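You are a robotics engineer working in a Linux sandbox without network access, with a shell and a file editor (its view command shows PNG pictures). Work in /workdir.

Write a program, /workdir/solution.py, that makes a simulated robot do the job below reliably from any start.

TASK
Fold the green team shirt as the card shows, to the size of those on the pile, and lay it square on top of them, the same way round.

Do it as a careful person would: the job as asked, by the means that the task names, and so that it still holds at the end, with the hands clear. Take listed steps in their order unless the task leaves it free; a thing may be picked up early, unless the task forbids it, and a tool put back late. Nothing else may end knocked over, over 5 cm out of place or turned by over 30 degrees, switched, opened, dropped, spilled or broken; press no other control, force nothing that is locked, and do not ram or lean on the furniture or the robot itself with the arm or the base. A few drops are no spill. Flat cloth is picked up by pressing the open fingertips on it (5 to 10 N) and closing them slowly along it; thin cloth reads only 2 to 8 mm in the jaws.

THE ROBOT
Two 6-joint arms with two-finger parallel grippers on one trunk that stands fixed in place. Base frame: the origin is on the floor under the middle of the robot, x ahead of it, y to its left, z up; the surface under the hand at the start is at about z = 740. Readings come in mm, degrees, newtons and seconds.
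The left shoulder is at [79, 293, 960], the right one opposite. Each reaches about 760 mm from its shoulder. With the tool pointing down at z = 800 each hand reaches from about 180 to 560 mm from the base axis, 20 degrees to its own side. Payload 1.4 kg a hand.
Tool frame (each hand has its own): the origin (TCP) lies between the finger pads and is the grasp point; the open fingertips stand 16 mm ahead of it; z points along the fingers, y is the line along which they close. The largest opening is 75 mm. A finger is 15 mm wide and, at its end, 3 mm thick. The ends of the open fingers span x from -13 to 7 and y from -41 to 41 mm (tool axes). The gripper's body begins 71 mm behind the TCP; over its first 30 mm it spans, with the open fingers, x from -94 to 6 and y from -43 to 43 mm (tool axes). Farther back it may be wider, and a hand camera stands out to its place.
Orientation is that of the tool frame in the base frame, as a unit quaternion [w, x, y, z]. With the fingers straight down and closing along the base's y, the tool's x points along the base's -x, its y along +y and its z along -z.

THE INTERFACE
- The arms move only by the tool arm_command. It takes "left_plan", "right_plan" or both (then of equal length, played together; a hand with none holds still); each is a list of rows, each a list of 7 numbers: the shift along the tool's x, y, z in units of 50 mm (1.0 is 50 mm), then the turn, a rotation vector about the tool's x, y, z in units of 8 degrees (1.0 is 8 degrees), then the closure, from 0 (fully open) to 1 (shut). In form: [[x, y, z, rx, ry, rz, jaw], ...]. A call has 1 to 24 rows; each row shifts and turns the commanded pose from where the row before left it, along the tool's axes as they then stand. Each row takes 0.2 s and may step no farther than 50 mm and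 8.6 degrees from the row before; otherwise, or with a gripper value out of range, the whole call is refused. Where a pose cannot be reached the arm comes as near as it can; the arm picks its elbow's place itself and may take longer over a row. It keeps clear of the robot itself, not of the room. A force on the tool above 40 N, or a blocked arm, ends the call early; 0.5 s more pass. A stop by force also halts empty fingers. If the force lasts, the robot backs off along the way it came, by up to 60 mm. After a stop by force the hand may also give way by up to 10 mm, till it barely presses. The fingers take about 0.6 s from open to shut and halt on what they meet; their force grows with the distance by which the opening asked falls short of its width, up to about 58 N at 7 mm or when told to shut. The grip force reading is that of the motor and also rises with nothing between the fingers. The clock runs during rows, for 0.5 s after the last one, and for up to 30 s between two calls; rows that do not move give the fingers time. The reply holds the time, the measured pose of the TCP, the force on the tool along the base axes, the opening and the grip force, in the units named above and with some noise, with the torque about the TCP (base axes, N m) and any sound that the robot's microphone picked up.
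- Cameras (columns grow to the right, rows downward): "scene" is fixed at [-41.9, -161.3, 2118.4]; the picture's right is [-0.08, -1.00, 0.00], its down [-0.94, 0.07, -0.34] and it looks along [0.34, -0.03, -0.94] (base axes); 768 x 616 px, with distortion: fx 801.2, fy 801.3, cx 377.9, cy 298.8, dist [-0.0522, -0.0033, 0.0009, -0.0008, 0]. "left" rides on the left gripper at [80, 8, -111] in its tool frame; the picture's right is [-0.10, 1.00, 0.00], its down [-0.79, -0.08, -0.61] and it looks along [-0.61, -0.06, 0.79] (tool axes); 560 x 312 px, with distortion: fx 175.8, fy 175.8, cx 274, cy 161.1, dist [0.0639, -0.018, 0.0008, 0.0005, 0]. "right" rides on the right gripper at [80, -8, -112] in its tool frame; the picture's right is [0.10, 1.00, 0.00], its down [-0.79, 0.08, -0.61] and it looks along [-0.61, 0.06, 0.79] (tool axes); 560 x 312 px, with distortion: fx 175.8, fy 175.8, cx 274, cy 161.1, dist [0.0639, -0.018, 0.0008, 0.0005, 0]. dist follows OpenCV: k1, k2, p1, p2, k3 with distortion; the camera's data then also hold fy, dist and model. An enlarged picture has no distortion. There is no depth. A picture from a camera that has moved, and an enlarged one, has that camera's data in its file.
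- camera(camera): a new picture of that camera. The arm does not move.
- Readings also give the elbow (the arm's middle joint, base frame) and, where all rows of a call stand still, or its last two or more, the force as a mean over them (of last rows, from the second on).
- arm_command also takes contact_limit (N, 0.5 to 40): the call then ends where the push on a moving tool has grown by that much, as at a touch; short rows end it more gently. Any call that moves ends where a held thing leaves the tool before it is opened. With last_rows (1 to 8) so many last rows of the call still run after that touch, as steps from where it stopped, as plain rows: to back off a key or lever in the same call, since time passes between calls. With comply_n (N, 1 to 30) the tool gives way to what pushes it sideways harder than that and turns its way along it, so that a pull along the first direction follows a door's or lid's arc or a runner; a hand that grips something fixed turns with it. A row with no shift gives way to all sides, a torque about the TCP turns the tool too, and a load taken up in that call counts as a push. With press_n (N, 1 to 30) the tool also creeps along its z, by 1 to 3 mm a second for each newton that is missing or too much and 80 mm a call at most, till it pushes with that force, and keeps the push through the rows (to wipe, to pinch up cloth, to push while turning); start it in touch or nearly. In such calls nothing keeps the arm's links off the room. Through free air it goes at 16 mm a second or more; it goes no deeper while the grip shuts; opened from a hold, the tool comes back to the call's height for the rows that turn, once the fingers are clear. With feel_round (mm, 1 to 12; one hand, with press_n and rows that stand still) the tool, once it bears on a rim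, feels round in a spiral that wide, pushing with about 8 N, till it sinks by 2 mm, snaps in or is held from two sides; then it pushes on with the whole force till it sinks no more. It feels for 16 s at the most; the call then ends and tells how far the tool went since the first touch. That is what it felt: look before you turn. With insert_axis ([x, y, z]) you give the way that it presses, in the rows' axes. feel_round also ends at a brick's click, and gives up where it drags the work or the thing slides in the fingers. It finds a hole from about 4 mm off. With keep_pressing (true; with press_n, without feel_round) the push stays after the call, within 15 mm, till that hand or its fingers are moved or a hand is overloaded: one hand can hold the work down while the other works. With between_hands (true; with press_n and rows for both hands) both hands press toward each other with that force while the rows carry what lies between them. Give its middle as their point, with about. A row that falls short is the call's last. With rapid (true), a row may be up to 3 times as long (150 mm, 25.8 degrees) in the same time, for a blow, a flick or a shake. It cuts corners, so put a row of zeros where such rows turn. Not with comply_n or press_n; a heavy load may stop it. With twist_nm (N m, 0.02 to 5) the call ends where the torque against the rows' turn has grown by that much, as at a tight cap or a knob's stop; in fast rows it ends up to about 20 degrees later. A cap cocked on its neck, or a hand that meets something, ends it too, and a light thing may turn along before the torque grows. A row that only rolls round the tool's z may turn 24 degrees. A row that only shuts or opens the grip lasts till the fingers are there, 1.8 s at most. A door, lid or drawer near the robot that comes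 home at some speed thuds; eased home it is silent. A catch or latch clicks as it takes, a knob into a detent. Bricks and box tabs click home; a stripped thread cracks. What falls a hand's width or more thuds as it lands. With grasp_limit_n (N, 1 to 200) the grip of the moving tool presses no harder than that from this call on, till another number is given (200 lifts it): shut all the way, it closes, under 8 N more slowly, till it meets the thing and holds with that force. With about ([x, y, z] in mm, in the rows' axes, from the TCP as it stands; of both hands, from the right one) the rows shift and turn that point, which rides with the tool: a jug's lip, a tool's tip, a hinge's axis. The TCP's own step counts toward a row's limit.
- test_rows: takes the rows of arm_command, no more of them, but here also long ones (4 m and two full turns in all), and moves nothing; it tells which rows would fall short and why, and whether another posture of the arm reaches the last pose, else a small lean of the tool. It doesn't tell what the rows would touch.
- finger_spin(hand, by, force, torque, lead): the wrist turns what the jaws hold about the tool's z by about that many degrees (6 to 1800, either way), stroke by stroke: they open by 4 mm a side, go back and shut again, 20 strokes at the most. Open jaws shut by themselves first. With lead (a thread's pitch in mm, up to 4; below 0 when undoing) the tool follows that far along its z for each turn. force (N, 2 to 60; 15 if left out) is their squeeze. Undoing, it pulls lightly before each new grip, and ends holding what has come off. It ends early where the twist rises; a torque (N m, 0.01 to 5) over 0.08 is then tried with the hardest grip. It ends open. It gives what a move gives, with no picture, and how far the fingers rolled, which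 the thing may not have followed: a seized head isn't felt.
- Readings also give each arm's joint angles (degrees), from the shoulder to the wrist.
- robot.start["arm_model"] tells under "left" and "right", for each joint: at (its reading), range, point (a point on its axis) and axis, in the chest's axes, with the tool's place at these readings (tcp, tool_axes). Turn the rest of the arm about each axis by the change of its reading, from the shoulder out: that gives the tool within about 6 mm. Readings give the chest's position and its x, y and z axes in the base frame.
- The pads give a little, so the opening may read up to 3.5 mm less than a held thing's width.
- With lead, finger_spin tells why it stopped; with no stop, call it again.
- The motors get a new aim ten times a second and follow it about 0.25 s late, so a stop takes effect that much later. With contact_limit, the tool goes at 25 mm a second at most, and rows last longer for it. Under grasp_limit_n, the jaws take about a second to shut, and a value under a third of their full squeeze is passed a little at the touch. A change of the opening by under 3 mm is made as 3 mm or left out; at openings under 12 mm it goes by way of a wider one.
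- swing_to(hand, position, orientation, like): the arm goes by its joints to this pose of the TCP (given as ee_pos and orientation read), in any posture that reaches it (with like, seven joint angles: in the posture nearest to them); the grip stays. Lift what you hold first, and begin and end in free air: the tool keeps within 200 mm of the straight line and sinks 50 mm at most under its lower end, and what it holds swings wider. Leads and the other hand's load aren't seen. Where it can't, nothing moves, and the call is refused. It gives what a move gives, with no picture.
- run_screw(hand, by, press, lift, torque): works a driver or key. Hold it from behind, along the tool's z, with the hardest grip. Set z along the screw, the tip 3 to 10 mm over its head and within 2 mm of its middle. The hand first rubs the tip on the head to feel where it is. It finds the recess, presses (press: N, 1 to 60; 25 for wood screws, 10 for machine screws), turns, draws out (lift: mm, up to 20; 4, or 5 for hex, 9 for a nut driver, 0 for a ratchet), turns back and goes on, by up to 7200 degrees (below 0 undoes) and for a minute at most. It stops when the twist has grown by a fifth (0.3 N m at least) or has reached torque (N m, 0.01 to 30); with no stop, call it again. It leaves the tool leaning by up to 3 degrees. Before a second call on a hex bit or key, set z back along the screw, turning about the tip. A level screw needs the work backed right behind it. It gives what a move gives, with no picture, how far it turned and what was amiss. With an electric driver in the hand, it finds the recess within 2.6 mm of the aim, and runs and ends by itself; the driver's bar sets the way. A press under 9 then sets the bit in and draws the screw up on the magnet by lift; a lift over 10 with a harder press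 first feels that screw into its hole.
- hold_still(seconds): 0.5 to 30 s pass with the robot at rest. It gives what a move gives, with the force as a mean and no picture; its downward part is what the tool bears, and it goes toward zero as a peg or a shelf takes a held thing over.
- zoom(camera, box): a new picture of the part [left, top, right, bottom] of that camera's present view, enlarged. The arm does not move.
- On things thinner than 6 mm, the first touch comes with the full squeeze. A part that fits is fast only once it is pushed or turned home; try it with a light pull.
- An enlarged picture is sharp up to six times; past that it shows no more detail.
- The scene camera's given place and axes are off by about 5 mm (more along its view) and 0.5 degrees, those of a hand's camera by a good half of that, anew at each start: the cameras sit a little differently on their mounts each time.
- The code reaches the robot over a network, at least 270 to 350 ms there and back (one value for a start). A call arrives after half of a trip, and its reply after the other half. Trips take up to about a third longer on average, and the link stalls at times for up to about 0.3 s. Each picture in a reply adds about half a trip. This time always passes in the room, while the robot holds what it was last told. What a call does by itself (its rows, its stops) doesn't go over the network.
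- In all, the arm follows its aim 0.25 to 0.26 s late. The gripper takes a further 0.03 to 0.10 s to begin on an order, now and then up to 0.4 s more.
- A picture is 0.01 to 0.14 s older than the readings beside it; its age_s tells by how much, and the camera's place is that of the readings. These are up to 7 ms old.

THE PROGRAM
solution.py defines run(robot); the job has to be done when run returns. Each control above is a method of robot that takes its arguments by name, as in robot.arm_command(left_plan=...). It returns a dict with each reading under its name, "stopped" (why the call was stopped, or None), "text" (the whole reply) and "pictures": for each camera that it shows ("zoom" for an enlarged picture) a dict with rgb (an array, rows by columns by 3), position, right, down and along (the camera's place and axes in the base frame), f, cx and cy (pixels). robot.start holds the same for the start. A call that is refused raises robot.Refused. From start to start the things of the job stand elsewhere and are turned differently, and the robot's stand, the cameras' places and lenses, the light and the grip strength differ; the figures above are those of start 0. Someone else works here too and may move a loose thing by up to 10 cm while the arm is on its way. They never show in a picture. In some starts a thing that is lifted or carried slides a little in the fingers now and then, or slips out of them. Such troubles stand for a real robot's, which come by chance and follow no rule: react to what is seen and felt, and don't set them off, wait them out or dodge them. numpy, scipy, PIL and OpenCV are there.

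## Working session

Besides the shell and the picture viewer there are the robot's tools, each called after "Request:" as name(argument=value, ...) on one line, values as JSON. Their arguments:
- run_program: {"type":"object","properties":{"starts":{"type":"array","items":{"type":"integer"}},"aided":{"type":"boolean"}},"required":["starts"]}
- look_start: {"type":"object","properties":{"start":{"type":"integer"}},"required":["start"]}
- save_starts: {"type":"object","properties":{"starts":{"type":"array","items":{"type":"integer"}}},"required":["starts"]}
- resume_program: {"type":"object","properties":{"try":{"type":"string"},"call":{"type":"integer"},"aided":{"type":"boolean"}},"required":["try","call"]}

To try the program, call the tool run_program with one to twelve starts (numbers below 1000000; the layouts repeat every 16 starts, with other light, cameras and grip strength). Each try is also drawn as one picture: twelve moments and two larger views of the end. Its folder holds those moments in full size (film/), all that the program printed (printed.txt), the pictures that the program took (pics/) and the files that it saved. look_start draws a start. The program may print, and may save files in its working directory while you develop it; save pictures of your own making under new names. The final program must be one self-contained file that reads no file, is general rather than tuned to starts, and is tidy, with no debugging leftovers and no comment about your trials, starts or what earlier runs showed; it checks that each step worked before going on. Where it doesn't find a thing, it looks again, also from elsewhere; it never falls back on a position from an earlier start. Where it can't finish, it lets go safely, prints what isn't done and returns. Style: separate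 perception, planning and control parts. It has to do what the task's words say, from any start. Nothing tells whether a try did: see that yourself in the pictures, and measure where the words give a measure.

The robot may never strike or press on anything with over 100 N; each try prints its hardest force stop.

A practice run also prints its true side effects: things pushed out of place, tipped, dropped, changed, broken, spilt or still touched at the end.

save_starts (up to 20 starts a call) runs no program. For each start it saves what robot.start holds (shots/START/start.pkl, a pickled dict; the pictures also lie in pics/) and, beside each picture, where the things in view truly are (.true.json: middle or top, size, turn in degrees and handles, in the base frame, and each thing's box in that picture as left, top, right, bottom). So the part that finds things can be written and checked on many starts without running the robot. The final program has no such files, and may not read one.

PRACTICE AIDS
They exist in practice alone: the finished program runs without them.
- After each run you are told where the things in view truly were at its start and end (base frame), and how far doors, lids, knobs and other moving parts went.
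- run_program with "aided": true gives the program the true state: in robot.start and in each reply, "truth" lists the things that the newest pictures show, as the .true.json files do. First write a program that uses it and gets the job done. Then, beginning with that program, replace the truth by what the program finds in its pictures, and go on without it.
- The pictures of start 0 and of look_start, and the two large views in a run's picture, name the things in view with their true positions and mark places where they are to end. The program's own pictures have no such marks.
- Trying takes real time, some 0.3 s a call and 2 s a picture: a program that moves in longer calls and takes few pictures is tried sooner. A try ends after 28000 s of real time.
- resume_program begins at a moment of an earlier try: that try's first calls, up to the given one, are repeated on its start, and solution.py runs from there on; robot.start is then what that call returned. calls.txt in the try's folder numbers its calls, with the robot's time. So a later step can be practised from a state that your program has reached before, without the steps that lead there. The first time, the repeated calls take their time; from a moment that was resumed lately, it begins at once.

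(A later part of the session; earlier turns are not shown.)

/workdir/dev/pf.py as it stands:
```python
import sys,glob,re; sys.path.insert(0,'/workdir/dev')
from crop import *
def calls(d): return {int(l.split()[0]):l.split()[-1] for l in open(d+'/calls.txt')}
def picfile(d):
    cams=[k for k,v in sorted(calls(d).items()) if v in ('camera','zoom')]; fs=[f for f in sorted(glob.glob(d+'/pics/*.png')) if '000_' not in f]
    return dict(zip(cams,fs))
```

```bash
cd /workdir; cat src/c_planning.py
```

```text
# ---------------------------------------------------------------- planning

Pose = namedtuple("Pose", "position axes gap")
OPEN = 75.0
SHIRT_MIDDLE = np.array([255.0, 0.0])
CORNER = (30.0, 158.0)                        # where a side is pinched (u, v)
CORNER_IN = (30.0, 42.0, 19.0)                # and where that pinch is let go (u, v, z)
CUFF_IN = (361.0, -5.0, 26.0)
SWING = np.array([-29.0, -30.0, 13.0])        # of a sleeve, as the corner below it goes in
BLADE_LEAN = -39.5                            # lays the fingers' long edges level
ROOM = 8.0                                    # the margin that a path should keep


def fingertips(axes):
    """The tool point with which the ends of the fingers meet the table."""
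    return stacked(-7 * np.clip(6 * axes[..., 2, 0], -1, 1), 0, 16)


def blades(axes):
    """The middle of the fingers' long edges, as a tool point."""
    return np.broadcast_to([-51.0, 0.0, -19.0], axes.shape[:-1])


def placed(point, axes, gap=OPEN, touch=fingertips):
    return Pose(point - dot(axes, touch(axes)[..., None, :]), axes, gap)


def touching(pose, touch=fingertips):
    return pose.position + pose.axes @ touch(pose.axes)


def shifted(pose, shift=0.0, gap=None):
    return Pose(pose.position + shift, pose.axes, pose.gap if gap is None else gap)


def pressed(arm, pose, force, touch=fingertips):
    """The aim that holds a pose against the table with that force."""
    joints = arm.pressing(arm.joints(pose.position, pose.axes), touch(pose.axes), force)
    return Pose(*arm.pose(joints), pose.gap)


def line(a, b, rows):
    turn = turn_between(a.axes, b.axes)
    return [Pose(a.position + s * (b.position - a.position), a.axes @ turned(s * turn),
                 a.gap + s * (b.gap - a.gap)) for s in np.arange(1, rows + 1) / rows]


def rows_between(a, b, step=49.0, turn=8.5):
    return int(max(norm(a.position - b.position) / step,
                   norm(turn_between(a.axes, b.axes)) / turn)) + 1


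def swing(arm, a, b, rows=None):
    """A path through free air along which the joints move evenly."""
    rows = rows or rows_between(a, b, 42, 7.5)
    first, last = arm.joints(a.position, a.axes), arm.joints(b.position, b.axes)
    return [Pose(*arm.pose(first + s * (last - first)), a.gap + s * (b.gap - a.gap))
            for s in np.arange(1, rows + 1) / rows]


def room(arm, path):
    return arm.margin(np.array([p.position for p in path]), np.array([p.axes for p in path])).min()


def raised(arm, pose):
    """The pose lifted clear of the cloth, and tipped as far as the arm needs."""
    tips = np.arange(-12, 13, 4)
    position, axes = pose.position + 70 * UP, pose.axes @ turned(stacked(0, tips, 0))
    cost = abs(tips) + 10 * np.maximum(ROOM - arm.margin(position, axes), 0)
    return Pose(position, axes[cost.argmin()], pose.gap)


Stroke = namedtuple("Stroke", "arm path force touch room")


def plan_stroke(arm, points, angles, force, gap=OPEN, touch=fingertips):
    """Press the fingers on the cloth and draw them along these points."""
    path = follow(points, angles, gap, touch)
    above = [raised(arm, path[k]) for k in (0, -1)]
    below = [pressed(arm, path[k], force, touch) for k in (0, -1)]
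    return Stroke(arm, path, force, touch, min(room(arm, path + above + below), ROOM))


def steer(arm, points, wish, leeway):
    """The angles nearest to the wished ones at which the arm follows the points.

    leeway gives a step and a number of steps for each of yaw, lean and roll.
    """
    points = np.atleast_2d(points)
    steps = np.stack(np.meshgrid(*[np.arange(-n, n + 1) for _, n in leeway]), -1).reshape(-1, 3)
    angles = np.broadcast_to(wish, points.shape)[:, None] + steps * [s for s, _ in leeway]
    poses = placed(points[:, None], orient(angles))
    cost = dot(steps, steps) + 30 * np.maximum(ROOM - arm.margin(poses.position, poses.axes), 0)
    total, before = cost[0], []
    if len(points) > 1:
        jump = 4.0 * norm(steps[:, None] - steps) ** 2
        for here in cost[1:]:
            before.append((total[:, None] + jump).argmin(0))
            total = (total[:, None] + jump).min(0) + here
    choice = [total.argmin()]
    for links in before[::-1]:
        choice.insert(0, links[choice[0]])
    return angles[np.arange(len(points)), choice]


def follow(points, angles, gap=0.0, touch=fingertips):
    return [placed(p, axes, gap, touch) for p, axes in zip(points, orient(angles))]


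class Grip:
    """A pinch: one finger stays at the point, the other gathers cloth up to it.

    That one starts the given way from the point, by as much as the opening.
    """

    def __init__(self, arm, point, way, angles, opening):
        self.arm, self.point, self.opening = arm, point, opening
        self.angles, self.axes = angles, orient(angles)
        self.way = self.axes[:, 1] * np.sign(self.axes[:, 1] @ way)

    def pose(self, height=0.0, gap=None):
        gap = self.opening if gap is None else gap
        level = self.way * [1, 1, 0]
        lift = height + abs(self.way[2]) * gap / 2
        return placed(self.point + level * gap / 2 + UP * lift, self.axes, gap)

    def approach(self):
        return [self.pose(70), self.pose(50), self.pose(30)]

    def closing(self, force):
        start, end = (pressed(self.arm, self.pose(0, gap), force) for gap in (self.opening, 0))
        return (line(self.pose(30), self.pose(), 3) + line(self.pose(), start, 2) + [start]
                + line(start, end, 6) + [end] * 2)


def letting_go(end, onward, sweep, back):
    """Open away from the cloth, brush its gathered edge out and rise."""
    across = end.axes[:, 1] * np.sign(end.axes[:, 1] @ onward)
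    opened = shifted(end, 15 * across + UP * max(0, -30 * across[2]), 30.0)
    swept = shifted(opened, sweep * onward)
    return (line(end, opened, 2) + [opened] + line(opened, swept, 3)
            + line(swept, shifted(swept, back + 45 * UP), 2))


def arc(start, end, rise, rows):
    """Points of a half turn from start to end; rise is 1 for a half circle."""
    angle = np.linspace(0, np.pi, rows + 1)[:, None]
    return (start + (end - start) * (1 - np.cos(angle)) / 2
            + UP * rise * norm(end - start) / 2 * np.sin(angle))


Flip = namedtuple("Flip", "grip force carry release room")

# Ways to pinch, taken in turn while the fingers come up empty: how much deeper
# in the cloth, the roll that sets the gathering finger lower, and the push.
Knack = namedtuple("Knack", "deeper dip force")
KNACKS = [Knack(0, 2, 6), Knack(14, -2, 8), Knack(8, 6, 8), Knack(22, 1, 10)]


def plan_flip(arm, shirt, side, start, end, knack, opening, first, last, leeway, rise, sweep, rows):
    """Pinch the shirt at (u, v) on one side and turn that part over, inward.

    first and last are the wished angles of the hand at the two ends.
    """
    inward = -side * shirt.v
    du, dv = knack.deeper * (SHIRT_MIDDLE - start) / norm(SHIRT_MIDDLE - start)
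    here = shirt.at(start[0] + du, side * (start[1] + dv))
    there = shirt.at(end[0] + du, side * (end[1] - dv), end[2])
    opening, first = opening - dv, np.subtract(first, [0, 0, knack.dip * side])
    angles, = steer(arm, here - inward * opening / 2, first, leeway[:2] + [(1, 0)])
    last = np.add(last, [first[0] - angles[0], 0, 0])
    last, = steer(arm, there + inward * (sweep + 12), last, leeway)
    grip = Grip(arm, here, -inward, angles, opening)
    points, wish = arc(here + 8 * UP, there, rise, rows), np.linspace(angles, last, rows + 1)
    carry = follow(points, steer(arm, points, wish, [(1, 0), (3, 5), (1, 0)]))
    outward = heading(bearing(there - BASE[arm.hand]))
    back = -35 * outward * (norm(there - BASE[arm.hand]) > 500)
    release = letting_go(carry[-1], inward, sweep, back)
    whole = grip.approach() + [grip.pose()] + carry + release
    return Flip(grip, knack.force, carry, release, room(arm, whole))


def plan_corner(arm, shirt, side, _size=(), knack=KNACKS[0]):
    """Take the shirt's side near the hem and lay it in."""
    return plan_flip(arm, shirt, side, CORNER, CORNER_IN, knack, opening=44,
                     first=(shirt.yaw, -6, 0), last=(shirt.yaw, -6, 20 * side),
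                     leeway=[(6, 5), (6, 5), (8, 4)], rise=0.7, sweep=22, rows=10)


def plan_sleeve(arm, shirt, side, swing=SWING, knack=KNACKS[0]):
    """Take a sleeve by its cuff and lay it across, the shirt's side with it."""
    return plan_flip(arm, shirt, side, CUFF + swing[:2], CUFF_IN, knack, opening=46,
                     first=(shirt.yaw + (25 + swing[2]) * side, 8, 0),
                     last=(shirt.yaw - 25 * side, 8, 20 * side),
                     leeway=[(5, 7), (8, 6), (8, 6)], rise=0.4, sweep=35, rows=16)


def best_plan(planner, arms, shirt, side, *details):
    """The plan for the arm on that side, or for the other if it has more room."""
    near, far = (planner(arms[hand], shirt, side, *details) for hand in list(SIDE)[::side])
    return near if near.room >= min(far.room, ROOM - 2) else far


# How an edge is pinched: how far in the finger that stays and the one that gathers
# come down, and the tilt that swings both away from the robot. At the packet the
# outer finger stands fast on the table, so that no layer slips out beneath it.
Bite = namedtuple("Bite", "stay gather tilt")
HEM_BITE, COLLAR_BITE = Bite(32.0, -16.0, 0.0), Bite(6.0, 72.0, 5.0)
INSET = 25.0                                  # how far from the edge's ends
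NARROW_HEM, NARROW_COLLAR = 170.0, 205.0


def leans_apart(width):
    """The leans at which two hands at the ends of an edge clear one another."""
    leans = np.arange(19, 35, 3)
    gaps = width - 2 * INSET + heading(leans) @ [-202, 174, 0]
    return leans[(gaps >= 20) | (leans == leans[-1])]


def plan_edge_grips(arms, edge, bite, width, lean):
    """Pinches near both ends of an edge that faces the robot."""
    grips, across = {}, (bite.gather - bite.stay) * edge.u
    for hand, side in SIDE.items():
        point = edge.at(bite.stay, side * (width / 2 - INSET))
        wish = (edge.yaw - 90 * side, lean, bite.tilt * side)
        angles, = steer(arms[hand], point + across / 2, wish, [(1, 0), (1, 0), (3, 8)])
        grips[hand] = Grip(arms[hand], point, across, angles, norm(across))
    return grips


def edge_room(arms, edge, bite, width=FOLDED[1]):
    """The room for those pinches, less for hands that cannot keep their tilt."""
    return min(room(g.arm, g.approach()[1:] + [g.pose(), g.pose(0, 0)])
               - abs(g.angles[2] - bite.tilt * SIDE[hand]) / 2
               for hand, g in plan_edge_grips(arms, edge, bite, width, 26).items())


def plan_pair(grips, middles, yaws, tilts=0.0, taut=10.0, lead=0.0):
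    """Carry both pinches along a path of their midpoint, the edge taut between.

    lead is a shift of the left hand; the right one makes the opposite shift.
    """
    lifted = np.clip((np.maximum.accumulate(middles[:, 2]) - TABLE) / 60, 0, 1)
    half = norm(grips["left"].point - grips["right"].point) / 2 + taut * lifted
    yaws, paths = np.broadcast_to(yaws, half.shape), {}
    for hand, grip in grips.items():
        side = SIDE[hand]
        points = middles + side * (half[:, None] * heading(yaws + 90) + lead)
        wish = stacked(yaws - 90 * side, grip.angles[1], side * tilts)
        paths[hand] = follow(points, steer(grip.arm, points, wish, [(1, 0), (1, 0), (4, 12)]))
    return paths


def pair_release(paths, onward):
    """Let go at each path's last pose but one, and brush the edge out to its last."""
    released = {}
    for hand, (*carry, last, swept) in paths.items():
        opened, swept = shifted(last, 15 * onward, 30.0), shifted(swept, gap=30.0)
        opening = [last] * 2 + line(last, opened, 2) + [opened]
        rising = [shifted(swept, 28 * UP - 4 * onward), shifted(swept, 50 * UP - 30 * onward)]
        released[hand] = carry + opening + line(opened, swept, 4) + rising
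    return released


def pair_room(grips, paths):
    return min(room(grips[hand].arm, path) for hand, path in paths.items())


HEM_TOP = np.array([265.0, 270.0])            # the x and the height to which the hem rises
COLLAR_TIP = 498.0
HEM_END = np.array([432.0, 32.0])             # the u and the height at which it is let go


def hem_top(strip):
    return (HEM_TOP[0] - strip.origin[0]) / strip.u[0]


def plan_hem_lift(grips, strip):
    """Raise the hem, which draws the collar within reach; also tell where that goes."""
    top = hem_top(strip)
    middles = np.linspace(strip.at(HEM_BITE.stay, 0, 8), strip.at(top, 0, HEM_TOP[1]), 12)
    return plan_pair(grips, middles, strip.yaw), strip.moved(top + 71 - HEM_TOP[1])


def plan_hem_fold(grips, strip, drawn):
    """Swing the raised hem down on the collar, where that now lies, and let go."""
    end, aside = strip.uv(drawn.at(HEM_END[0] - HEM_BITE.stay, 0))
    fold = strip.uv(drawn.at(COLLAR_TIP - FOLDED[0] + 10, 0))[0]
    top, high, low = hem_top(strip), HEM_TOP[1], HEM_END[1]
    hang, angle = FOLDED[0] - HEM_BITE.stay - 10, np.linspace(0, np.pi / 2, 13)
    u = np.r_[top, (top + fold) / 2, fold + (end - fold) * np.sin(angle), end + HEM_BITE.stay + 20]
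    z = np.r_[high, (high + hang) / 2, low + (hang - low) * np.cos(angle), low]
    middles = strip.at(u, np.linspace(0, aside, len(u)), z)
    return pair_release(plan_pair(grips, middles, strip.yaw), strip.u)


def plan_slide(arms, shirt, shift):
    """Draw the spread shirt along by a fingertip near its leading edge."""
    way = shift / norm(shift)
    start, span, _ = outline_sides(spread_outline())
    rim = np.linspace(start, start + span, 30).reshape(-1, 2) - SHIRT_MIDDLE
    lead = rim[np.argmax(rim @ way / norm(rim))]
    plans = []
    for arm, share in product(arms.values(), (0.85, 0.75, 0.65)):
        first = SHIRT_MIDDLE + share * lead
        points = shirt.at(*np.linspace(first, first + shift, int(norm(shift) / 12) + 3).T)
        wish = (bearing(points[0] - BASE[arm.hand]), 5, 0)
        ends = [steer(arm, point, wish, [(1, 0), (4, 12), (1, 0)])[0] for point in points[[0, -1]]]
        angles = max(ends, key=lambda a: abs(a[1] - 5))
        plan = plan_stroke(arm, points, [angles] * len(points), 6, gap=0.0)
        plans.append((plan, abs(angles[1]) / 20 - 10 * share))
    return max(plans, key=lambda plan: plan[0].room - plan[1])[0]


def working_room(arms, shirt):
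    """The least room that any pinch on the spread shirt would leave."""
    nearest = shirt.at(0, np.array([-1, 1]) * HALF_SHIRT[0][1])[:, 0].min()
    least = min(edge_room(arms, shirt.moved(-10), HEM_BITE, NARROW_HEM) - 4,
                nearest - PLATFORM[1, 0] - 55)
    for side in (-1, 1):
        for planner in (plan_corner, plan_sleeve):
            if least > -4:
                least = min(least, best_plan(planner, arms, shirt, side).room)
    return least


def choose_shift(arms, shirt):
    """The shortest slide (u, v) that brings the whole shirt within easy reach."""
    if working_room(arms, shirt) >= 2:
        return np.zeros(2)
    best = np.array([min(250 + 2 * abs(shirt.yaw), 272), np.clip(shirt.origin[1], -60, 200)])
    shifts = [shirt.uv(best + [x, y]) for x in (0, 12, -10) for y in (0, -25, 25)]
    rooms = [min(working_room(arms, shirt.moved(*s)), 3) - norm(s - shifts[0]) / 25 for s in shifts]
    return shifts[np.argmax(rooms)]


SPIN_GAIN = 0.8                               # the share of the hand's turn that the packet follows
CREEP = 2.0                                   # how far it slips to the right as the pile goes back
HANG = 185.0                                  # how far it hangs below the fingers
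LAY_END = np.array([58.0, 22.0])              # where on the pile they let go, and how high
BRUSH_END = 130.0                             # how far they then brush the collar end out
LAY_TILT = 16.0
TRAIL_END = np.array([135.0, 80.0])           # where they stop to look at the trailing fold
TRAIL = 117.0                                 # how far behind them it should then lie

# How the packet hangs from the pinches: how much longer than it should, by how
# much more at the left hand, and how far the hands are to the left of its middle.
Hang = namedtuple("Hang", "longer skew aside")
EVEN = Hang(0.0, 0.0, 0.0)
KEPT = np.array([0.8, 0.6, 0.6])              # the share of each that shows again on the pile


def plan_spin(arm, packet, goal):
    """Turn and shift the packet under the open fingertips; it lags the turn."""
    turn = np.clip(wrap(goal.yaw - packet.yaw) / SPIN_GAIN, -200, 200)
    rows = int(max(abs(turn) / 8, norm(goal.origin - packet.origin) / 20)) + 3
    points = np.linspace(packet.at(0, 0, 8), goal.at(0, 0, 8), rows)
    yaws = bearing(points - BASE[arm.hand]).mean() + turn * np.linspace(-0.5, 0.5, rows)
    angles = steer(arm, points, stacked(yaws, 13, 0), [(1, 0), (3, 6), (3, 2)])
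    return plan_stroke(arm, points, angles, 6)


def collar_edge(packet):
    """The collar end of a packet that lies with that end towards the robot."""
    return packet.frame.moved(packet.size[0] / 2, 0, 180)


def lay_points(pile, hang=EVEN):
    """Down in front of the pile, then away over it so that the fold trails.

    Returns the hands' midpoints, their tilts and the left hand's leads.
    """
    share = np.linspace(0, 1, 15)
    near, end, low = -FOLDED[0] / 2 - 15, *LAY_END
    sinking = low + (HANG - 25 - low) * (1 - np.minimum(share / 0.95, 1) ** 2)
    u = np.r_[near + 30, near, near, near + (end - near) * share, BRUSH_END]
    z = np.r_[HANG + 25, HANG + 20, HANG - 5, sinking, low]
    points = pile.at(u, CREEP + hang.aside, z)
    pull = points - pile.at(near, CREEP + hang.aside, low)
    pull /= norm(pull)[:, None]
    pull[-1] = 0
    return points + hang.longer * pull, np.r_[0, 0, 0, share, 1] * LAY_TILT, hang.skew * pull


def peel_points(edge):
    return np.linspace(edge.at(COLLAR_BITE.stay, 0, 8), edge.at(90, 0, 85), 7)


def plan_peel(grips, edge):
    """Raise the packet's collar end, just enough to bare the table where it lay."""
    return plan_pair(grips, peel_points(edge), edge.yaw, COLLAR_BITE.tilt, taut=6)


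def plan_put_back(grips, edge, rows):
    """Lay the collar end down again, from so many rows up the peel, and brush it out."""
    points = np.r_[peel_points(edge)[rows:1:-1], edge.at([30, -35], 0, 22)]
    return pair_release(plan_pair(grips, points, edge.yaw, taut=6), -edge.u)


def plan_trail(grips, edge):
    """Let the peeled packet hang, then trail its fold on the table as it will on the pile."""
    share = np.linspace(0, 1, 10)
    top, (end, low) = edge.at(0, 0, HANG + 25), TRAIL_END
    sinking = edge.at(end * share, 0, low + (HANG - 10 - low) * (1 - share ** 2))
    points = np.r_[np.linspace(peel_points(edge)[-1], top, 9), [top], sinking]
    return plan_pair(grips, points, edge.yaw, taut=6)


def measure_hang(fold, tips):
    """How the packet hangs, from the frame of its trailing fold and the two fingertips."""
    left, right = (fold.uv(tips[hand]) for hand in SIDE)
    length, aside = (left + right) / 2
    hang = KEPT * [length - TRAIL, (left - right)[0] / 2, aside]
    return Hang(*np.clip(hang, [-55, -20, -20], 20))


def plan_lay(grips, edge, pile, hang):
    """Lift the trailing packet off the table, carry it over and lay it on the pile."""
    lay, tilts, leads = lay_points(pile, hang)
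    top = edge.at(100, 0, lay[0, 2] - TABLE)
    lift = np.linspace(edge.at(TRAIL_END[0], 0, TRAIL_END[1]), top, 9)
    share = (1 - np.cos(np.linspace(0, np.pi, 14)[1:-1])) / 2
    carry = top + share[:, None] * (lay[0] - top)
    share = np.r_[np.zeros(len(lift)), share]
    yaws = edge.yaw + wrap(pile.yaw - edge.yaw) * np.r_[share, np.ones(len(lay))]
    paths = plan_pair(grips, np.r_[lift, carry, lay], yaws, np.r_[0 * share, tilts], taut=6,
                      lead=np.r_[share[:, None] * leads[0], leads])
    return pair_release(paths, pile.u)


def plan_smoothing(arm, pile):
    """Brush the middle of the laid shirt towards its collar, the fingers laid flat."""
    points, plans = pile.at(np.linspace(15, 140, 8), 0, FOLDED[2] + 5), []
    for yaw in (-90, -80, -70):
        angles = [(pile.yaw + yaw, BLADE_LEAN, 0)] * len(points)
        plans.append(plan_stroke(arm, points, angles, 0.3, gap=0.0, touch=blades))
    return max(plans, key=lambda plan: plan.room)


def plan_hold(arm, pile):
    """Come in low from the left, under the other arm, and pin that shirt's fold end."""
    point = pile.at(-85, 0, 8)
    angles, = steer(arm, point, (pile.yaw - 90, 37, 10), [(1, 0), (4, 4), (4, 4)])
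    down = placed(point, orient(angles), 0.0)
    near = shifted(down, 30 * UP)
    far = shifted(near, 30 * UP + 70 * pile.v)
    return [far] + line(far, near, 2) + line(near, down, 4) + line(down, pressed(arm, down, 6), 2)


def lay_room(arms, pile):
    """The least room that the two hands have while they lay the packet on this pile."""
    grips = plan_edge_grips(arms, Frame((350, 0), 0), COLLAR_BITE, FOLDED[1], 22)
    points, tilts, _ = (values[[1, 3, 10, -2, -1]] for values in lay_points(pile))
    paths = plan_pair(grips, points, pile.yaw, tilts, taut=0)
    tilt = max(abs(pose.axes[:, 2] @ pile.u) for path in paths.values() for pose in path)
    return min(pair_room(grips, paths), 28 - np.degrees(np.arcsin(tilt)))


def choose_pile_place(arms, pile):
    """The nearest place for the pile at which both hands reach all over it."""
    if lay_room(arms, pile) >= 4:
        return pile
    places = [Frame((x, y), np.clip(pile.yaw, -13, 8), pile.origin[2])
              for x in range(360, 450, 20) for y in range(-300, -90, 20)]
    for place in sorted(places, key=lambda p: norm(p.origin - pile.origin)):
        if min(lay_room(arms, place.moved(u, v)) for u, v in ((-12, -12), (12, -12))) >= 4:
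            return place
    raise GiveUp("there is no place at which both hands reach the pile")


def clearance(packet, pile):
    """The gap between a packet and a pile that lie at these frames."""
    corners = CORNERS * FOLDED[:2] / 2
    rim = np.linspace(corners, np.roll(corners, 1, 0), 8).reshape(-1, 2)
    return (abs(pile.uv(packet.at(*rim.T))) - FOLDED[:2] / 2).max(1).min()


def choose_turning_place(place):
    """Where to leave the packet: collar towards the robot, beside the pile's place."""
    goals = [Frame((428, y), 176) for y in range(60, 200, 10)]
    return next((goal for goal in goals if clearance(goal, place) > 60), goals[-1])


def plan_drag(arm, start, goal, height, force):
    """Slide the pile under the open fingers, laid flat and across its way if they can be."""
    share = np.linspace(0, 1, int(norm(goal.origin - start.origin) / 16) + 4)
    share = (share + (1 - np.cos(np.pi * share)) / 2) / 2
    way, turn = goal.origin - start.origin, wrap(goal.yaw - start.yaw)
    swing = bearing(start.origin + way / 2 - BASE[arm.hand])
    plans = []
    for offset in (0, 30, -30):
        points = start.at(0, offset, height) + share[:, None] * way
        for yaw in swing + np.arange(-90, 91, 10):
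            angles = stacked(yaw + turn * (share - 0.5), BLADE_LEAN, 0)
            askew = abs(np.sin(np.radians(yaw - bearing(way))))
            plan = plan_stroke(arm, points, angles, force, touch=blades)
            plans.append((plan, 2 * askew + abs(offset) / 15))
    return max(plans, key=lambda plan: plan[0].room - plan[1])[0]
```

```bash
cd /workdir; cat src/d_control.py src/e_job.py
```

```text
# ----------------------------------------------------------------- control

PARK = {hand: Pose(np.array([300.0, 480.0 * s, 980.0]), orient((20 * s, 10, 0)), OPEN)
        for hand, s in SIDE.items()}
REST = {hand: Pose(np.array([320.0, 100.0 + 160 * s, 980.0]), orient((0, 0, 0)), OPEN)
        for hand, s in SIDE.items()}
MOST_ROWS = 24
EMPTY = 0.9                                   # shut fingers that read less hold nothing
SHORTFALL = re.compile(r"(left|right) hand out of reach.*?row (\d+).*?short by ([\d.]+) mm")


class Stopped(Exception):
    """A move ended early, or the fingers are empty."""


def plan_rows(start, path):
    """The rows of arm_command that lead from a pose along a path."""
    return [[float(x) for x in (*a.axes.T @ (b.position - a.position) / 50,
                                *turn_between(a.axes, b.axes) / 8,
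                                np.clip(1 - b.gap / OPEN, 0, 1))]
            for a, b in zip([start] + path, path)]


class Body:
    """The robot's arms and cameras, driven in true poses rather than readings."""

    def __init__(self, robot):
        self.robot, self.state = robot, robot.start
        self.arms = {hand: Arm(hand) for hand in SIDE}
        self.aims = {hand: self._reading(hand) for hand in SIDE}
        self.cameras = {"scene": SceneCamera()}
        for hand, arm in self.arms.items():
            self.cameras[hand] = HandCamera(arm, self.aims[hand], self.state["pictures"][hand])

    def _reading(self, hand):
        w, x, y, z = self.state[hand + "_orientation"]
        return Pose(np.array(self.state[hand + "_ee_pos"], float),
                    Rotation.from_quat([x, y, z, w]).as_matrix(), self.opening(hand))

    def _true(self, hand, pose):
        return Pose(*self.arms[hand].pose(inverse(hand, pose.position, pose.axes)[0]), pose.gap)

    def _motor(self, hand, pose):
        return Pose(*forward(hand, self.arms[hand].joints(pose.position, pose.axes)), pose.gap)

    def aim(self, hand):
        """Where the hand was last sent."""
        return self._true(hand, self.aims[hand])

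    def pose(self, hand):
        """Where the hand has got to."""
        return self._true(hand, self._reading(hand))

    def opening(self, hand):
        return float(self.state[hand + "_opening"])

    def look(self, *names):
        return [View(self.cameras[name], self.robot.camera(camera=name)["pictures"][name])
                for name in names]

    def reaches(self, paths):
        """Whether the robot itself finds every pose of these paths in reach."""
        plans = {hand + "_plan": plan_rows(self.aims[hand], [self._motor(hand, p) for p in path])
                 for hand, path in paths.items()}
        return "fall short" not in self.robot.test_rows(**plans)["text"]

    def _steps(self, goals):
        """Lead each hand through its motor poses in steps that fit in a row."""
        steps = {hand: [self.aims[hand]] for hand in goals}
        for k in range(max(map(len, goals.values()))):
            ends = {hand: path[min(k, len(path) - 1)] for hand, path in goals.items()}
            rows = max(rows_between(steps[hand][-1], ends[hand]) for hand in goals)
            for hand in goals:
                steps[hand] += line(steps[hand][-1], ends[hand], rows)
        return {hand: path[1:] for hand, path in steps.items()}

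    def play(self, paths):
        """Run the hands' paths together; raise Stopped if they end early.

        A few poses that are barely out of reach are passed over.
        """
        goals = {hand: [self._motor(hand, pose) for pose in path] for hand, path in paths.items()}
        missed = 0.0
        while any(goals.values()):
            steps = self._steps(goals)
            total = max(map(len, steps.values()))
            count = int(np.ceil(total / np.ceil(total / MOST_ROWS)))
            self.state = self.robot.arm_command(**{
                hand + "_plan": plan_rows(self.aims[hand], steps[hand][:count]) for hand in paths})
            short = {}
            for hand, row, distance in SHORTFALL.findall(self.state["text"]):
                short[hand], count = float(distance), min(count, int(row))
            for hand in paths:
                self.aims[hand] = steps[hand][count - 1]
                if self.state["stopped"] or hand in short:
                    self.aims[hand] = self._reading(hand)._replace(gap=self.aims[hand].gap)
            missed += sum(distance + 5 for distance in short.values())
            if self.state["stopped"] or missed > 80:
                raise Stopped(self.state["stopped"] or "a pose was out of reach")
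            goals = {hand: steps[hand][count:] for hand in paths}

    def swings(self, goals):
        """Paths of equal length that take the hands to these poses."""
        rows = max(rows_between(self.aim(hand), goal, 42, 7.5) for hand, goal in goals.items())
        return {hand: swing(self.arms[hand], self.aim(hand), goal, rows)
                for hand, goal in goals.items()}

    def go(self, goals):
        self.play(self.swings(goals))

    def hover(self, grips):
        """Bring the opened fingers to just above their pinches."""
        paths = self.swings({grip.arm.hand: grip.approach()[0] for grip in grips})
        self.play({grip.arm.hand: paths[grip.arm.hand] + grip.approach() for grip in grips})

    def pinch(self, grips, force):
        """Press the open fingers down and close them on the cloth."""
        self.play({grip.arm.hand: grip.closing(force) for grip in grips})
        for grip in grips:
            if self.opening(grip.arm.hand) < EMPTY:
                raise Stopped(f"the {grip.arm.hand} hand holds no cloth")

    def stroke(self, plan, amends=0, hold=None):
        """Press the fingers on the cloth and draw them along a path.

        The soft arm lags under a load; amends is how often that is made up for.
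        hold is a path along which the other hand comes to hold the cloth down.
        """
        arm, path, force, touch, _ = plan
        hand, other, first, last = arm.hand, OTHER[arm.hand], path[0], shifted(path[-1], 4 * UP)
        above = raised(arm, first)
        self.go({hand: above, other: PARK[other]})
        if hold:
            self.go({other: hold[0]})
            self.play({other: hold + hold[-1:]})
        down = [pressed(arm, pose, force, touch) for pose in path]
        self.play({hand: line(above, first, 4) + line(first, down[0], 2) + down + down[-1:]})
        for _ in range(amends):
            lag = (touching(last, touch) - touching(self.pose(hand), touch)) * [1, 1, 0]
            if 4 < norm(lag) < 60:
                self.play({hand: line(self.aim(hand), shifted(self.aim(hand), lag), 3)})
        self.play({hand: line(self.aim(hand), down[-1], 2) + line(down[-1], last, 2)
                   + line(last, raised(arm, last), 3)})
        if hold:
            self.play({other: hold[::-1]})

    def flip(self, plan):
        """Pinch part of the shirt, turn it over and let it go."""
        hand = plan.grip.arm.hand
        self.go({OTHER[hand]: PARK[OTHER[hand]]})
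        self.hover([plan.grip])
        self.pinch([plan.grip], plan.force)
        self.play({hand: line(self.aim(hand), plan.carry[0], 2) + plan.carry[1:] + plan.release})

    def take_edge(self, edge, bite, width, force):
        """Pinch an edge near both its ends, leaning no more than the arms need."""
        for lean in leans_apart(width):
            grips = plan_edge_grips(self.arms, edge, bite, width, lean)
            if self.reaches({hand: [shifted(pose, -8 * SIDE[hand] * edge.v)
                                    for pose in (g.pose(70), g.pose(30), g.pose(), g.pose(8, 0))]
                             for hand, g in grips.items()}):
                break
        self.hover(grips.values())
        self.pinch(grips.values(), force)
        return grips

    @contextmanager
    def attempt(self):
        """Let go if what is done within is stopped, so that it can be tried anew."""
        try:
            yield
        except Stopped as trouble:
            print("Letting go:", trouble)
            self.let_go()

    def let_go(self):
        """Lower what the hands hold, open them, and lift them clear as far as they go."""
        eased = {}
        for hand in SIDE:
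            here = shifted(self.pose(hand), 12 * UP, self.aim(hand).gap)
            holding = here.gap < EMPTY < self.opening(hand)
            eased[hand] = [shifted(here, holding * min(TABLE + 125 - here.position[2], 0) * UP)] * 2
        with suppress(Stopped, self.robot.Refused):
            self.play(eased)
        for hand in SIDE:
            with suppress(Stopped, self.robot.Refused):
                self.play({hand: [shifted(self.aim(hand), gap=max(self.aim(hand).gap, 40.0))] * 4})
        for hand in SIDE:
            opened = self.aim(hand)
            clear = shifted(opened, UP * max(TABLE + 170 - opened.position[2], 0))
            inward = -heading(bearing(clear.position - BASE[hand]))
            for _ in range(12):
                if inverse(hand, clear.position, clear.axes)[1] < 12:
                    clear = shifted(clear, 8 * inward)
            with suppress(Stopped, self.robot.Refused):
                self.play({hand: line(opened, clear, 6)})


# ----------------------------------------------------------------- the job

SURVEY = [                  # x, y, z, yaw, lean, roll of the left hand; mirrored
    (310, 240, 974, -15, -12, 0), (400, 150, 874, 25, 5, -15), (470, 150, 864, -80, 18, 12),
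    (330, 170, 884, -85, -10, 0), (300, 230, 954, -45, 25, -14), (390, 260, 969, 10, 12, 18),
    (320, 140, 859, -10, -15, 10), (300, 300, 984, 25, -20, 0),
]
PILE_PRINT = np.array([-34.0, 1.0])           # the disc from a piled shirt's middle
DOUBT = 8.0                                   # the most that a fit may leave
TOLERANCE = 25.0
STRIP = (180.0, 210.0, 200.0)                 # the likely widths with the sides in
TRIES = 3
ALL_LAYERS = 5.3                              # the least opening with hem and shoulders in the jaws

# What goes in on each side: station is the u from which it is looked at, and
# patch a place (u, v) that it covers as long as it lies out.
Part = namedtuple("Part", "name station patch outline size leeway planner")
PARTS = [Part("corners", 100, (12, 145), flank_outline, (), (), plan_corner),
         Part("sleeves", 260, (300, 170), sleeve_outline, SWING, (12, 12, 3), plan_sleeve)]


class Job:
    def __init__(self, robot):
        self.body = Body(robot)
        self.arms = self.body.arms
        self.pile = None                      # the frame of its top, without the green shirt
        self.laid = None                      # the frame of that shirt, once it lies there
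        self.faults = []

    # Looking

    def look(self, *names):
        """New views, with the pile left out of what counts as the shirt."""
        return self.without_pile(self.body.look(*names))

    def without_pile(self, views):
        for view in views:
            view.hide(stack_corners(self.pile, 22, self.pile.origin[2] - TABLE + 5))
        return views

    def look_from(self, spots, scene=True):
        """Send hands to a point each, at about the given angles, and look."""
        goals = {}
        for hand, (point, wish) in spots.items():
            angles, = steer(self.arms[hand], point, wish, [(10, 3), (6, 6), (8, 4)])
            goals[hand] = placed(point, orient(angles))
        self.body.go(goals)
        return self.body.look(*goals, *["scene"] * scene)

    def find_pile(self, views):
        """Take the pile's place from the print on its top shirt, if that shows."""
        near, radius = (self.pile.origin, 170) if self.pile else ((400, 0), 900)
        top = self.pile.origin[2] if self.pile else TABLE + 3 * FOLDED[2]
        mark = locate_print(views, top, near, radius)
        if mark:
            top = TABLE + FOLDED[2] * max(round((mark.origin[2] - TABLE) / FOLDED[2]), 1)
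            mark = locate_print(views, top, near, radius, doubt=0.5)
        if mark:
            self.pile = mark.moved(*-PILE_PRINT)
        return mark is not None

    def survey(self):
        """Find the spread shirt and the pile, and the errors of arms and cameras."""
        for attempt in range(TRIES):
            views = []
            for x, y, z, yaw, lean, roll in SURVEY:
                spots = {hand: ((x + 15 * attempt, y * s, z), (yaw * s, lean, roll * s))
                         for hand, s in SIDE.items()}
                views += self.look_from(spots, scene=False)
            self.body.go(PARK)
            views += self.body.look("scene", *SIDE)
            self.pile = None
            if not self.find_pile(views):
                continue
            rough, _ = search(cloth_map(self.without_pile(views), RIM), spread_outline(),
                              np.arange(-180, 180, 6), (300, 0), 450)
            shirt = fit_outline(views, rough, spread_outline, calibrate=True,
                                gates=(35, 28, 22, 17, 13, 10, 7, 5, 4, 4)).frame
            self.find_pile(views)
            if sorted(bare_area(view, shirt, spread_outline()) for view in views[:-3])[-2] < 25:
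                return shirt
        raise GiveUp("I did not find the spread shirt and the pile")

    def refind(self, views, frame, shape, size=(), leeway=(), height=RIM, turn=15, radius=120):
        """Fit an outline anew near where it was last known to lie."""
        rough, _ = search(cloth_map(views, height), shape(size),
                          frame.yaw + np.arange(-turn, turn + 1, 3), frame.origin, radius)
        return fit_outline(views, rough, shape, size, leeway, height,
                           gates=(25, 20, 14, 9, 6, 5, 4))

    def look_over(self, shirt, u):
        """Views from above both sides of the shirt, so far from its hem."""
        spots = {hand: (shirt.at(u, 150 * s, 220), (shirt.yaw - 20 * s, -5, 0))
                 for hand, s in SIDE.items()}
        return self.without_pile(self.look_from(spots))

    def find_spread(self, shirt):
        for attempt in range(TRIES):
            fit = self.refind(self.look_over(shirt, 110 + 60 * attempt), shirt, spread_outline)
            if fit.doubt < DOUBT:
                return fit.frame
        return self.survey()

    def find_strip(self, shirt):
        """The shirt with its sides in, seen from above and from beside the hem."""
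        for station in 130 + 30 * np.arange(TRIES):
            above, beside = {}, {}
            for hand, s in SIDE.items():
                above[hand] = shirt.at(station, 140 * s, 215), (shirt.yaw - 25 * s, -5, 0)
                beside[hand] = shirt.at(70, 135 * s, 140), (shirt.yaw - 90 * s, 22, 0)
            views = self.without_pile(self.look_from(above) + self.look_from(beside, scene=False))
            strip = self.refind(views, shirt, strip_outline, STRIP, (30, 30, 30), TABLE + 9)
            if strip.doubt < DOUBT:
                return strip
            shirt = strip.frame
        raise GiveUp("I lost sight of the shirt with its sides in")

    def find_packet(self, guess, size, turn):
        """The folded shirt on the table, turned by no more than that from a guess."""
        for attempt in range(TRIES):
            x, y, _ = guess.origin
            spots = {hand: ((x - 40, y + 135 * s, TABLE + 190 + 25 * attempt), (-55 * s, 0, 0))
                     for hand, s in SIDE.items()}
            packet = self.refind(self.without_pile(self.look_from(spots)), guess, packet_outline,
                                 size, (15, 15), TABLE + 13, turn)
            if packet.doubt < DOUBT:
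                return packet
            guess = packet.frame
        raise GiveUp("I lost sight of the folded shirt")

    def look_at_print(self, pile, higher):
        """Views of the top of the pile from close by, with both hands if they reach."""
        spots = {hand: (pile.at(-25, 105 * s, 150 + higher), (pile.yaw - 90 * s, 18, 0))
                 for hand, s in SIDE.items()}
        if norm(spots["left"][0] - BASE["left"]) < 620:
            return self.look_from(spots)
        views = []
        self.body.go({"left": PARK["left"]})
        for u, v, z, yaw in ((-40, 70, 170, -35), (-20, -30, 150, 25)):
            point = pile.at(u, v, z + higher)
            point[0] = max(point[0], 300)
            wish = (bearing(point - BASE["right"]) + yaw, -20, 0)
            views += self.look_from({"right": (point, wish)}, scene=not views)
        return views

    def check_pile(self):
        for attempt in range(TRIES):
            if self.find_pile(self.look_at_print(self.pile, 25 * attempt)):
                return
        raise GiveUp("I lost sight of the pile")

    def glance_at_pile(self):
        """Follow the pile if the fixed camera shows that it has been moved."""
        known = self.pile
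        if self.find_pile(self.body.look("scene")) and norm(known.uv(self.pile.origin)) < 20:
            self.pile = known

    def find_laid(self, pile):
        """The frame of the shirt that lies on the pile, from its print."""
        for attempt in range(TRIES):
            views = self.look_at_print(pile, 25 * attempt)
            mark = locate_print(views, pile.origin[2] + 25, pile.origin, 180, 6)
            if mark:
                laid = mark.moved(*-PILE_PRINT)
                if juts_out(views, laid):
                    self.faults.append("the shirt and the pile do not lie on one another")
                return laid
        raise GiveUp("no chest print shows on top of the pile")

    # Steps

    def bring_within_reach(self, shirt):
        for _ in range(TRIES):
            shift = choose_shift(self.arms, shirt)
            if norm(shift) < 10:
                break
            with self.body.attempt():
                self.body.stroke(plan_slide(self.arms, shirt, shift))
            shirt = self.find_spread(shirt.moved(*shift))
        return shirt

    def fold_in(self, shirt, part):
        """Turn a part of the shirt in on both sides, looking again after each."""
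        tried = dict.fromkeys((1, -1), 0)
        for attempt in range(2 * len(KNACKS)):
            views = self.look_over(shirt, part.station + 10 * (attempt % 4))
            out = [s for s in (1, -1)
                   if covered(views, shirt, np.multiply(part.patch, [1, s]), (35, 25 * s)) > 0.3]
            if not out:
                return shirt
            side = out[0]
            fit = fit_outline(views, shirt, lambda size: part.outline(side, size), part.size,
                              part.leeway, gates=(25, 20, 14, 9, 6, 4, 4))
            if fit.doubt < DOUBT:
                shirt, knack = fit.frame, KNACKS[tried[side] % len(KNACKS)]
                with self.body.attempt():
                    self.body.flip(best_plan(part.planner, self.arms, shirt, side, fit.size, knack))
                tried[side] += 1
        raise GiveUp(f"the {part.name} did not go in")

    def take_hem(self, shirt):
        """Pinch the hem of the strip, first sliding it away if it lies too near."""
        for attempt in range(1 + TRIES):
            strip = self.find_strip(shirt)
            shirt, width = strip.frame, strip.size[0]
            with self.body.attempt():
                if attempt < 2 and edge_room(self.arms, shirt, HEM_BITE, width) < -2:
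                    shirt = shirt.moved(35)
                    self.body.stroke(plan_slide(self.arms, strip.frame, np.array([35.0, 0.0])))
                else:
                    return strip, self.body.take_edge(shirt, HEM_BITE, width, 5 + attempt)
        raise GiveUp("I could not take hold of the hem")

    def fold_hem(self, shirt):
        strip, grips = self.take_hem(shirt)
        lift, drawn = plan_hem_lift(grips, strip.frame)
        self.body.play(lift)
        seen = fit_outline(self.look("scene", *SIDE), drawn, lambda _: collar_outline(strip.size),
                           height=TABLE + 5, gates=(35, 25, 18, 12, 8, 6))
        drawn = seen.frame if seen.doubt < 2 * DOUBT else drawn
        self.body.play(plan_hem_fold(grips, strip.frame, drawn))
        packet = self.find_packet(drawn.moved(COLLAR_TIP - FOLDED[0] / 2), FOLDED[:2], 9)
        if abs(packet.size - FOLDED[:2]).max() > TOLERANCE:
            self.faults.append("the folded shirt measures {:.0f} by {:.0f} mm".format(*packet.size))
        return packet

    def turn_packet(self, packet, place):
        """Turn the packet round on the table, out of the way of the pile's place."""
        goal = choose_turning_place(place)
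        for _ in range(TRIES):
            left, right = (plan_spin(arm, packet.frame, goal) for arm in self.arms.values())
            self.body.stroke(left if left.room > min(right.room, ROOM - 3) - 1 else right)
            packet = self.find_packet(goal, packet.size, 36)
            if (abs(wrap(packet.frame.yaw - goal.yaw)) < 25 and clearance(packet.frame, place) > 30
                    and edge_room(self.arms, collar_edge(packet), COLLAR_BITE) > 0):
                return packet
        raise GiveUp("the packet did not turn round")

    def fetch_pile(self, place):
        """Slide the pile to where both hands reach it."""
        for _ in range(TRIES):
            if lay_room(self.arms, self.pile) >= 3:
                return
            with self.body.attempt():
                self.body.stroke(plan_drag(self.arms["right"], self.pile, place, 0, 16), 2)
                self.pile = place
            self.check_pile()
        if lay_room(self.arms, self.pile) < 0:
            raise GiveUp("the pile did not come within reach")

    def take_collar(self, packet):
        """Pinch hem and shoulders together, and see that no layer stays behind."""
        for attempt in range(TRIES):
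            packet = self.find_packet(packet.frame, packet.size, 15)
            edge, width = collar_edge(packet), max(packet.size[1], NARROW_COLLAR)
            bite = COLLAR_BITE._replace(tilt=COLLAR_BITE.tilt + 2 * attempt)
            with self.body.attempt():
                grips = self.body.take_edge(edge, bite, width, 6 + 2 * attempt)
                if attempt < TRIES - 1 and min(map(self.body.opening, SIDE)) < ALL_LAYERS:
                    self.body.play(plan_put_back(grips, edge, 0))
                    continue
                self.body.play(plan_peel(grips, edge))
                views = self.look(*SIDE)
                if all(covered(views, edge, (10, 25 * s), (35, 55 * s)) < 0.3 for s in (1, -1)):
                    return edge, grips, width
                self.body.play(plan_put_back(grips, edge, 6))
        raise GiveUp("I could not take hold of the folded shirt")

    def see_hang(self, edge, grips, width):
        """Trail the held packet on the table, where it shows how it hangs from the fingers."""
        self.body.play(plan_trail(grips, edge))
        fold = fit_outline(self.look(*SIDE), edge.moved(TRAIL_END[0] - TRAIL), fold_outline,
                           [width], [12], TABLE + 13, gates=(35, 25, 18, 12, 8, 6, 5))
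        if fold.doubt > DOUBT:
            return EVEN
        return measure_hang(fold.frame, {hand: touching(self.body.pose(hand)) for hand in SIDE})

    def smooth(self):
        """Brush the laid shirt flat with one hand while the other keeps it in place."""
        with self.body.attempt():
            self.body.stroke(plan_smoothing(self.arms["right"], self.pile),
                             hold=plan_hold(self.arms["left"], self.pile))
        self.body.go({"left": PARK["left"]})

    def lay_on_pile(self, packet):
        edge, grips, width = self.take_collar(packet)
        hang = self.see_hang(edge, grips, width)
        self.glance_at_pile()
        self.body.play(plan_lay(grips, edge, self.pile, hang))
        self.smooth()
        self.laid = self.find_laid(self.pile)
        offset = abs(self.pile.uv(self.laid.origin)).max()
        skew = abs(wrap(self.laid.yaw - self.pile.yaw))
        if offset > TOLERANCE or skew > 10:
            self.faults.append(f"the shirt lies {offset:.0f} mm and {skew:.0f} degrees off")

    def return_pile(self, home):
        """Slide the pile back, going by the print of whichever shirt is on top."""
        for attempt in range(1 + TRIES):
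            distance, turn = norm(home.uv(self.pile.origin)), abs(wrap(home.yaw - self.pile.yaw))
            if distance < 15 + 5 * attempt and turn < 15:
                return
            if attempt == TRIES:
                raise GiveUp(f"the pile stands {distance:.0f} mm from its place")
            with self.body.attempt():
                height = 8 if self.laid else 0
                self.body.stroke(plan_drag(self.arms["right"], self.pile, home, height, 18), 2)
            if self.laid:
                offset, skew = self.laid.uv(self.pile.origin), wrap(self.pile.yaw - self.laid.yaw)
                self.laid = self.find_laid(home)
                self.pile = Frame(self.laid.at(*offset), self.laid.yaw + skew, home.origin[2])
            else:
                self.pile = home
                self.check_pile()

    @contextmanager
    def stage(self):
        """Note what keeps the steps within from their end, and let go."""
        try:
            yield
        except (GiveUp, Stopped, self.body.robot.Refused) as trouble:
            self.faults.append(str(trouble))
            self.body.let_go()

    def do(self):
        home = None
        with self.stage():
            shirt = self.bring_within_reach(self.survey())
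            for part in PARTS:
                shirt = self.fold_in(shirt, part)
            packet = self.fold_hem(shirt)
            place = choose_pile_place(self.arms, self.pile)
            packet = self.turn_packet(packet, place)
            self.check_pile()
            home = self.pile
            self.fetch_pile(place)
            self.lay_on_pile(packet)
        with self.stage():
            if home:
                self.return_pile(home)
            self.body.go(REST)


def run(robot):
    job = Job(robot)
    job.do()
    for fault in dict.fromkeys(job.faults):
        print("Not done:", fault)
    if not job.faults:
        print("The shirt lies folded on the pile.")
```

```bash
cd /workdir; cat /tmp/u.py; echo ------; cat dev/rp.py; ls /tmp/*.py
```

```text
import sys; sys.path.insert(0,'/workdir/dev')
exec(open('/workdir/dev/rp.py').read().split("if __name__")[0])
ims=[]
for run in ('029','038'):
  for d in sorted(glob.glob(f'/workdir/runs/{run}_start*')):
    o=replay(d); l=[l for l in o['log'] if l['name']=='see_hang'][0]; V=views(o,l['files']); fold=Frame(*o['keep']['fold']); edge=Frame(*o['keep']['edge'])
    m=locate_print(V,TABLE+25,fold.at(60,0),120,10); L=[l for l in o['log'] if l['name']=='find_laid'][0]; P=Frame(*L['pile'])
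    print(d[-3:],'hang',np.round(l['hang']),'fold',edge.uv(fold.origin).round(),round(wrap(fold.yaw-edge.yaw)),'print',m and (edge.uv(m.origin).round(),round(m.origin[2]-TABLE)),'laid',P.uv(L['frame'][0]).round())
    if d[-3:] in ('437','431','438','434'):
        for v in V:
            im=(255*(np.clip(v.rgb,0,255)/255)**.7).astype(np.uint8).copy(); px=v.pixels(fold.at(*fold_outline([215]).T,13)); cv2.polylines(im,[px.astype(np.int32)],False,(255,0,0),1); im=Image.fromarray(im[:220,100:460]); ImageDraw.Draw(im).text((3,3),d[-3:],fill=(255,0,0)); ims.append(im)
sheet(ims,4)
------
"""python dev/rp.py run cols [k...] : replay a clean run's pictures through its own program; top views of the laid shirt"""
import sys,os,glob,pickle,json,re; sys.path.insert(0,'/workdir/dev')
from pf import *
import cv2
from multiprocessing import Pool
from scipy.spatial.transform import Rotation
def replay(d):
    if os.path.exists(d+'/replay.pkl'): return pickle.load(open(d+'/replay.pkl','rb'))
    G={}; exec(open(d+'/solution.py').read(),G); k=int(d.split('start')[1])
    S=dict(pickle.load(open(f'/workdir/shots/{k%16}/start.pkl','rb')))
    files=sorted(f for f in glob.glob(d+'/pics/*.png') if '000_' not in f); log=[]
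    class R:
        class Refused(Exception): pass
        start=S; st=dict(S,stopped=None,text=''); n=0
        def arm_command(s,**k):
            for h in ('left','right'):
                if h+'_plan' not in k: continue
                q=s.st[h+'_orientation']; A=Rotation.from_quat([*q[1:],q[0]]); p=np.array(s.st[h+'_ee_pos'])
                for r in k[h+'_plan']: p=p+A.apply(np.array(r[:3])*50); A=A*Rotation.from_rotvec(np.radians(r[3:6])*8)
                q=A.as_quat(); s.st=dict(s.st); s.st[h+'_ee_pos']=p; s.st[h+'_orientation']=[q[3],*q[:3]]; s.st[h+'_opening']=max(7,75*(1-r[6]))
            return s.st
        def test_rows(s,**k): return {'text':'ok'}
        def camera(s,camera):
            if s.n>=len(files) or camera not in files[s.n].split('/')[-1]: raise KeyError(f'diverged at {s.n}')
            s.n+=1; return {'pictures':{camera:loadpic(files[s.n-1][:-4])}}
    r=R(); Job=G['Job']; fr=lambda f:f and (f.origin.copy(),f.yaw)
    def wrap(name):
        f=getattr(Job,name)
        def g(s,*a,**k):
            n=r.n; out=f(s,*a,**k)
            o=out.frame if hasattr(out,'frame') else out
            log.append(dict(name=name,files=files[n:r.n],pile=fr(s.pile),frame=fr(o) if hasattr(o,'yaw') else None,size=getattr(out,'size',None),hang=tuple(out) if name=='see_hang' else None)); return out
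        setattr(Job,name,g)
    for n in ('find_laid','find_packet','find_strip','see_hang','check_pile','take_collar'): wrap(n)
    job=Job(r); keep={}
    mh,pl=G['measure_hang'],G['plan_lay']
    def measure_hang(fold,tips): keep['fold']=fr(fold); return mh(fold,tips)
    def plan_lay(grips,edge,pile,hang):
        keep.update(grips={h:(g.point,g.way,g.angles,g.opening) for h,g in grips.items()},edge=fr(edge),pile=fr(pile),aims={h:tuple(v) for h,v in job.body.aims.items()},file=files[r.n-1]); return pl(grips,edge,pile,hang)
    G['measure_hang'],G['plan_lay']=measure_hang,plan_lay
    try: job.do(); end='ok' if r.n==len(files) else f'left {len(files)-r.n}'
    except KeyError as e: end=str(e)
    out=dict(keep=keep,log=log,end=end,faults=job.faults,errors={n:c.error.copy() for n,c in job.body.cameras.items()},mounts={h:(job.body.cameras[h].offset,job.body.cameras[h].axes) for h in ('left','right')},files=files)
    pickle.dump(out,open(d+'/replay.pkl','wb')); return out
exec(''.join(open(f).read() for f in sorted(glob.glob('/workdir/src/[a-b]_*.py'))))
def cams(o):
    C={'scene':SceneCamera()}; C['scene'].error[:]=o['errors']['scene']
    for h in SIDE:
        a=Arm(h); a.error[:]=o['errors'][h]; c=HandCamera.__new__(HandCamera); c.arm=a; c.error=a.error; c.offset,c.axes=o['mounts'][h]; C[h]=c
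    return C
def views(o,files): C=cams(o); return [View(C[f[:-4].split('_')[-1]],loadpic(f[:-4])) for f in files]
def top(V,P,z,res=.8,H=160,label=''):
    U,W=np.meshgrid(np.arange(H,-H,-res),np.arange(H,-H,-res),indexing='ij'); G=P.at(U,W,z)
    T=[255*(np.clip(v.from_above(v.rgb,G),0,255)/255.)**.7 for v in V]
    good=[v.from_above((v.rgb.max(-1)>0).astype(np.float32),G)*(.05+v.from_above((v.cloth|v.table|(v.rgb[...,0]>130)).astype(np.float32),G)) for v in V]
    score=[g*(1+.3*np.sign(W*P.uv(v.place()[0])[1])) if v.camera.spread.size>6 else g*.5 for g,v in zip(good,V)]
    T=[np.clip(t*225/np.percentile(t[t.sum(-1)>0].reshape(-1,3),93,axis=0),0,255) if t.sum()>0 else t for t in T]
    im=np.ascontiguousarray(np.choose(np.argmax(score,0)[...,None],T).astype(np.uint8)); px=lambda uv:np.c_[(H-uv[:,1])/res,(H-uv[:,0])/res]
    cv2.polylines(im,[px(CORNERS*FOLDED[:2]/2).astype(np.int32)],True,(255,0,0),1)
    im=Image.fromarray(im); ImageDraw.Draw(im).text((3,3),label,fill=(255,0,0)); return im
if __name__=='__main__':
    run,cols=sys.argv[1],int(sys.argv[2]); ks=sys.argv[3:] or sorted((d.split('start')[1] for d in glob.glob(f'/workdir/runs/{run}_start*')),key=int)
    O=Pool(4).map(replay,[f'/workdir/runs/{run}_start{k}' for k in ks]); ims=[]; what=os.environ.get('WHAT','find_laid'); which=int(os.environ.get('WHICH',0))
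    for k,o in zip(ks,O):
        L=[l for l in o['log'] if l['name']==what]
        print(k,o['end'],o['faults'],'packet',[l['size'].round().tolist() for l in o['log'] if l['name']=='find_packet'],'hang',[np.round(l['hang']).tolist() for l in o['log'] if l['name']=='see_hang'],end=' ')
        if not L: print(); continue
        l=L[which]
        if what=='find_laid':
            P=Frame(l['pile'][0],l['pile'][1],l['pile'][0][2]); print('print',P.uv(l['frame'][0]).round(),round(wrap(l['frame'][1]-P.yaw)),'z',round(l['frame'][0][2]-P.origin[2]))
            ims.append(top(views(o,l['files']),P,18,label=k))
        else: print(); ims.append(top(views(o,l['files']),Frame(l['frame'][0],l['frame'][1]),13,label=k))
    sheet(ims,cols)
/tmp/c.py
/tmp/e.py
/tmp/e1.py
/tmp/e2.py
/tmp/e3.py
/tmp/e4.py
/tmp/e5.py
/tmp/ed1.py
/tmp/f1.py
/tmp/f2.py
/tmp/f3.py
/tmp/l.py
/tmp/p.py
/tmp/s.py
/tmp/t.py
/tmp/t1.py
/tmp/t2.py
/tmp/u.py
/tmp/v.py
/tmp/v1.py
/tmp/v2.py
/tmp/v3.py
/tmp/v4.py
/tmp/v5.py
```

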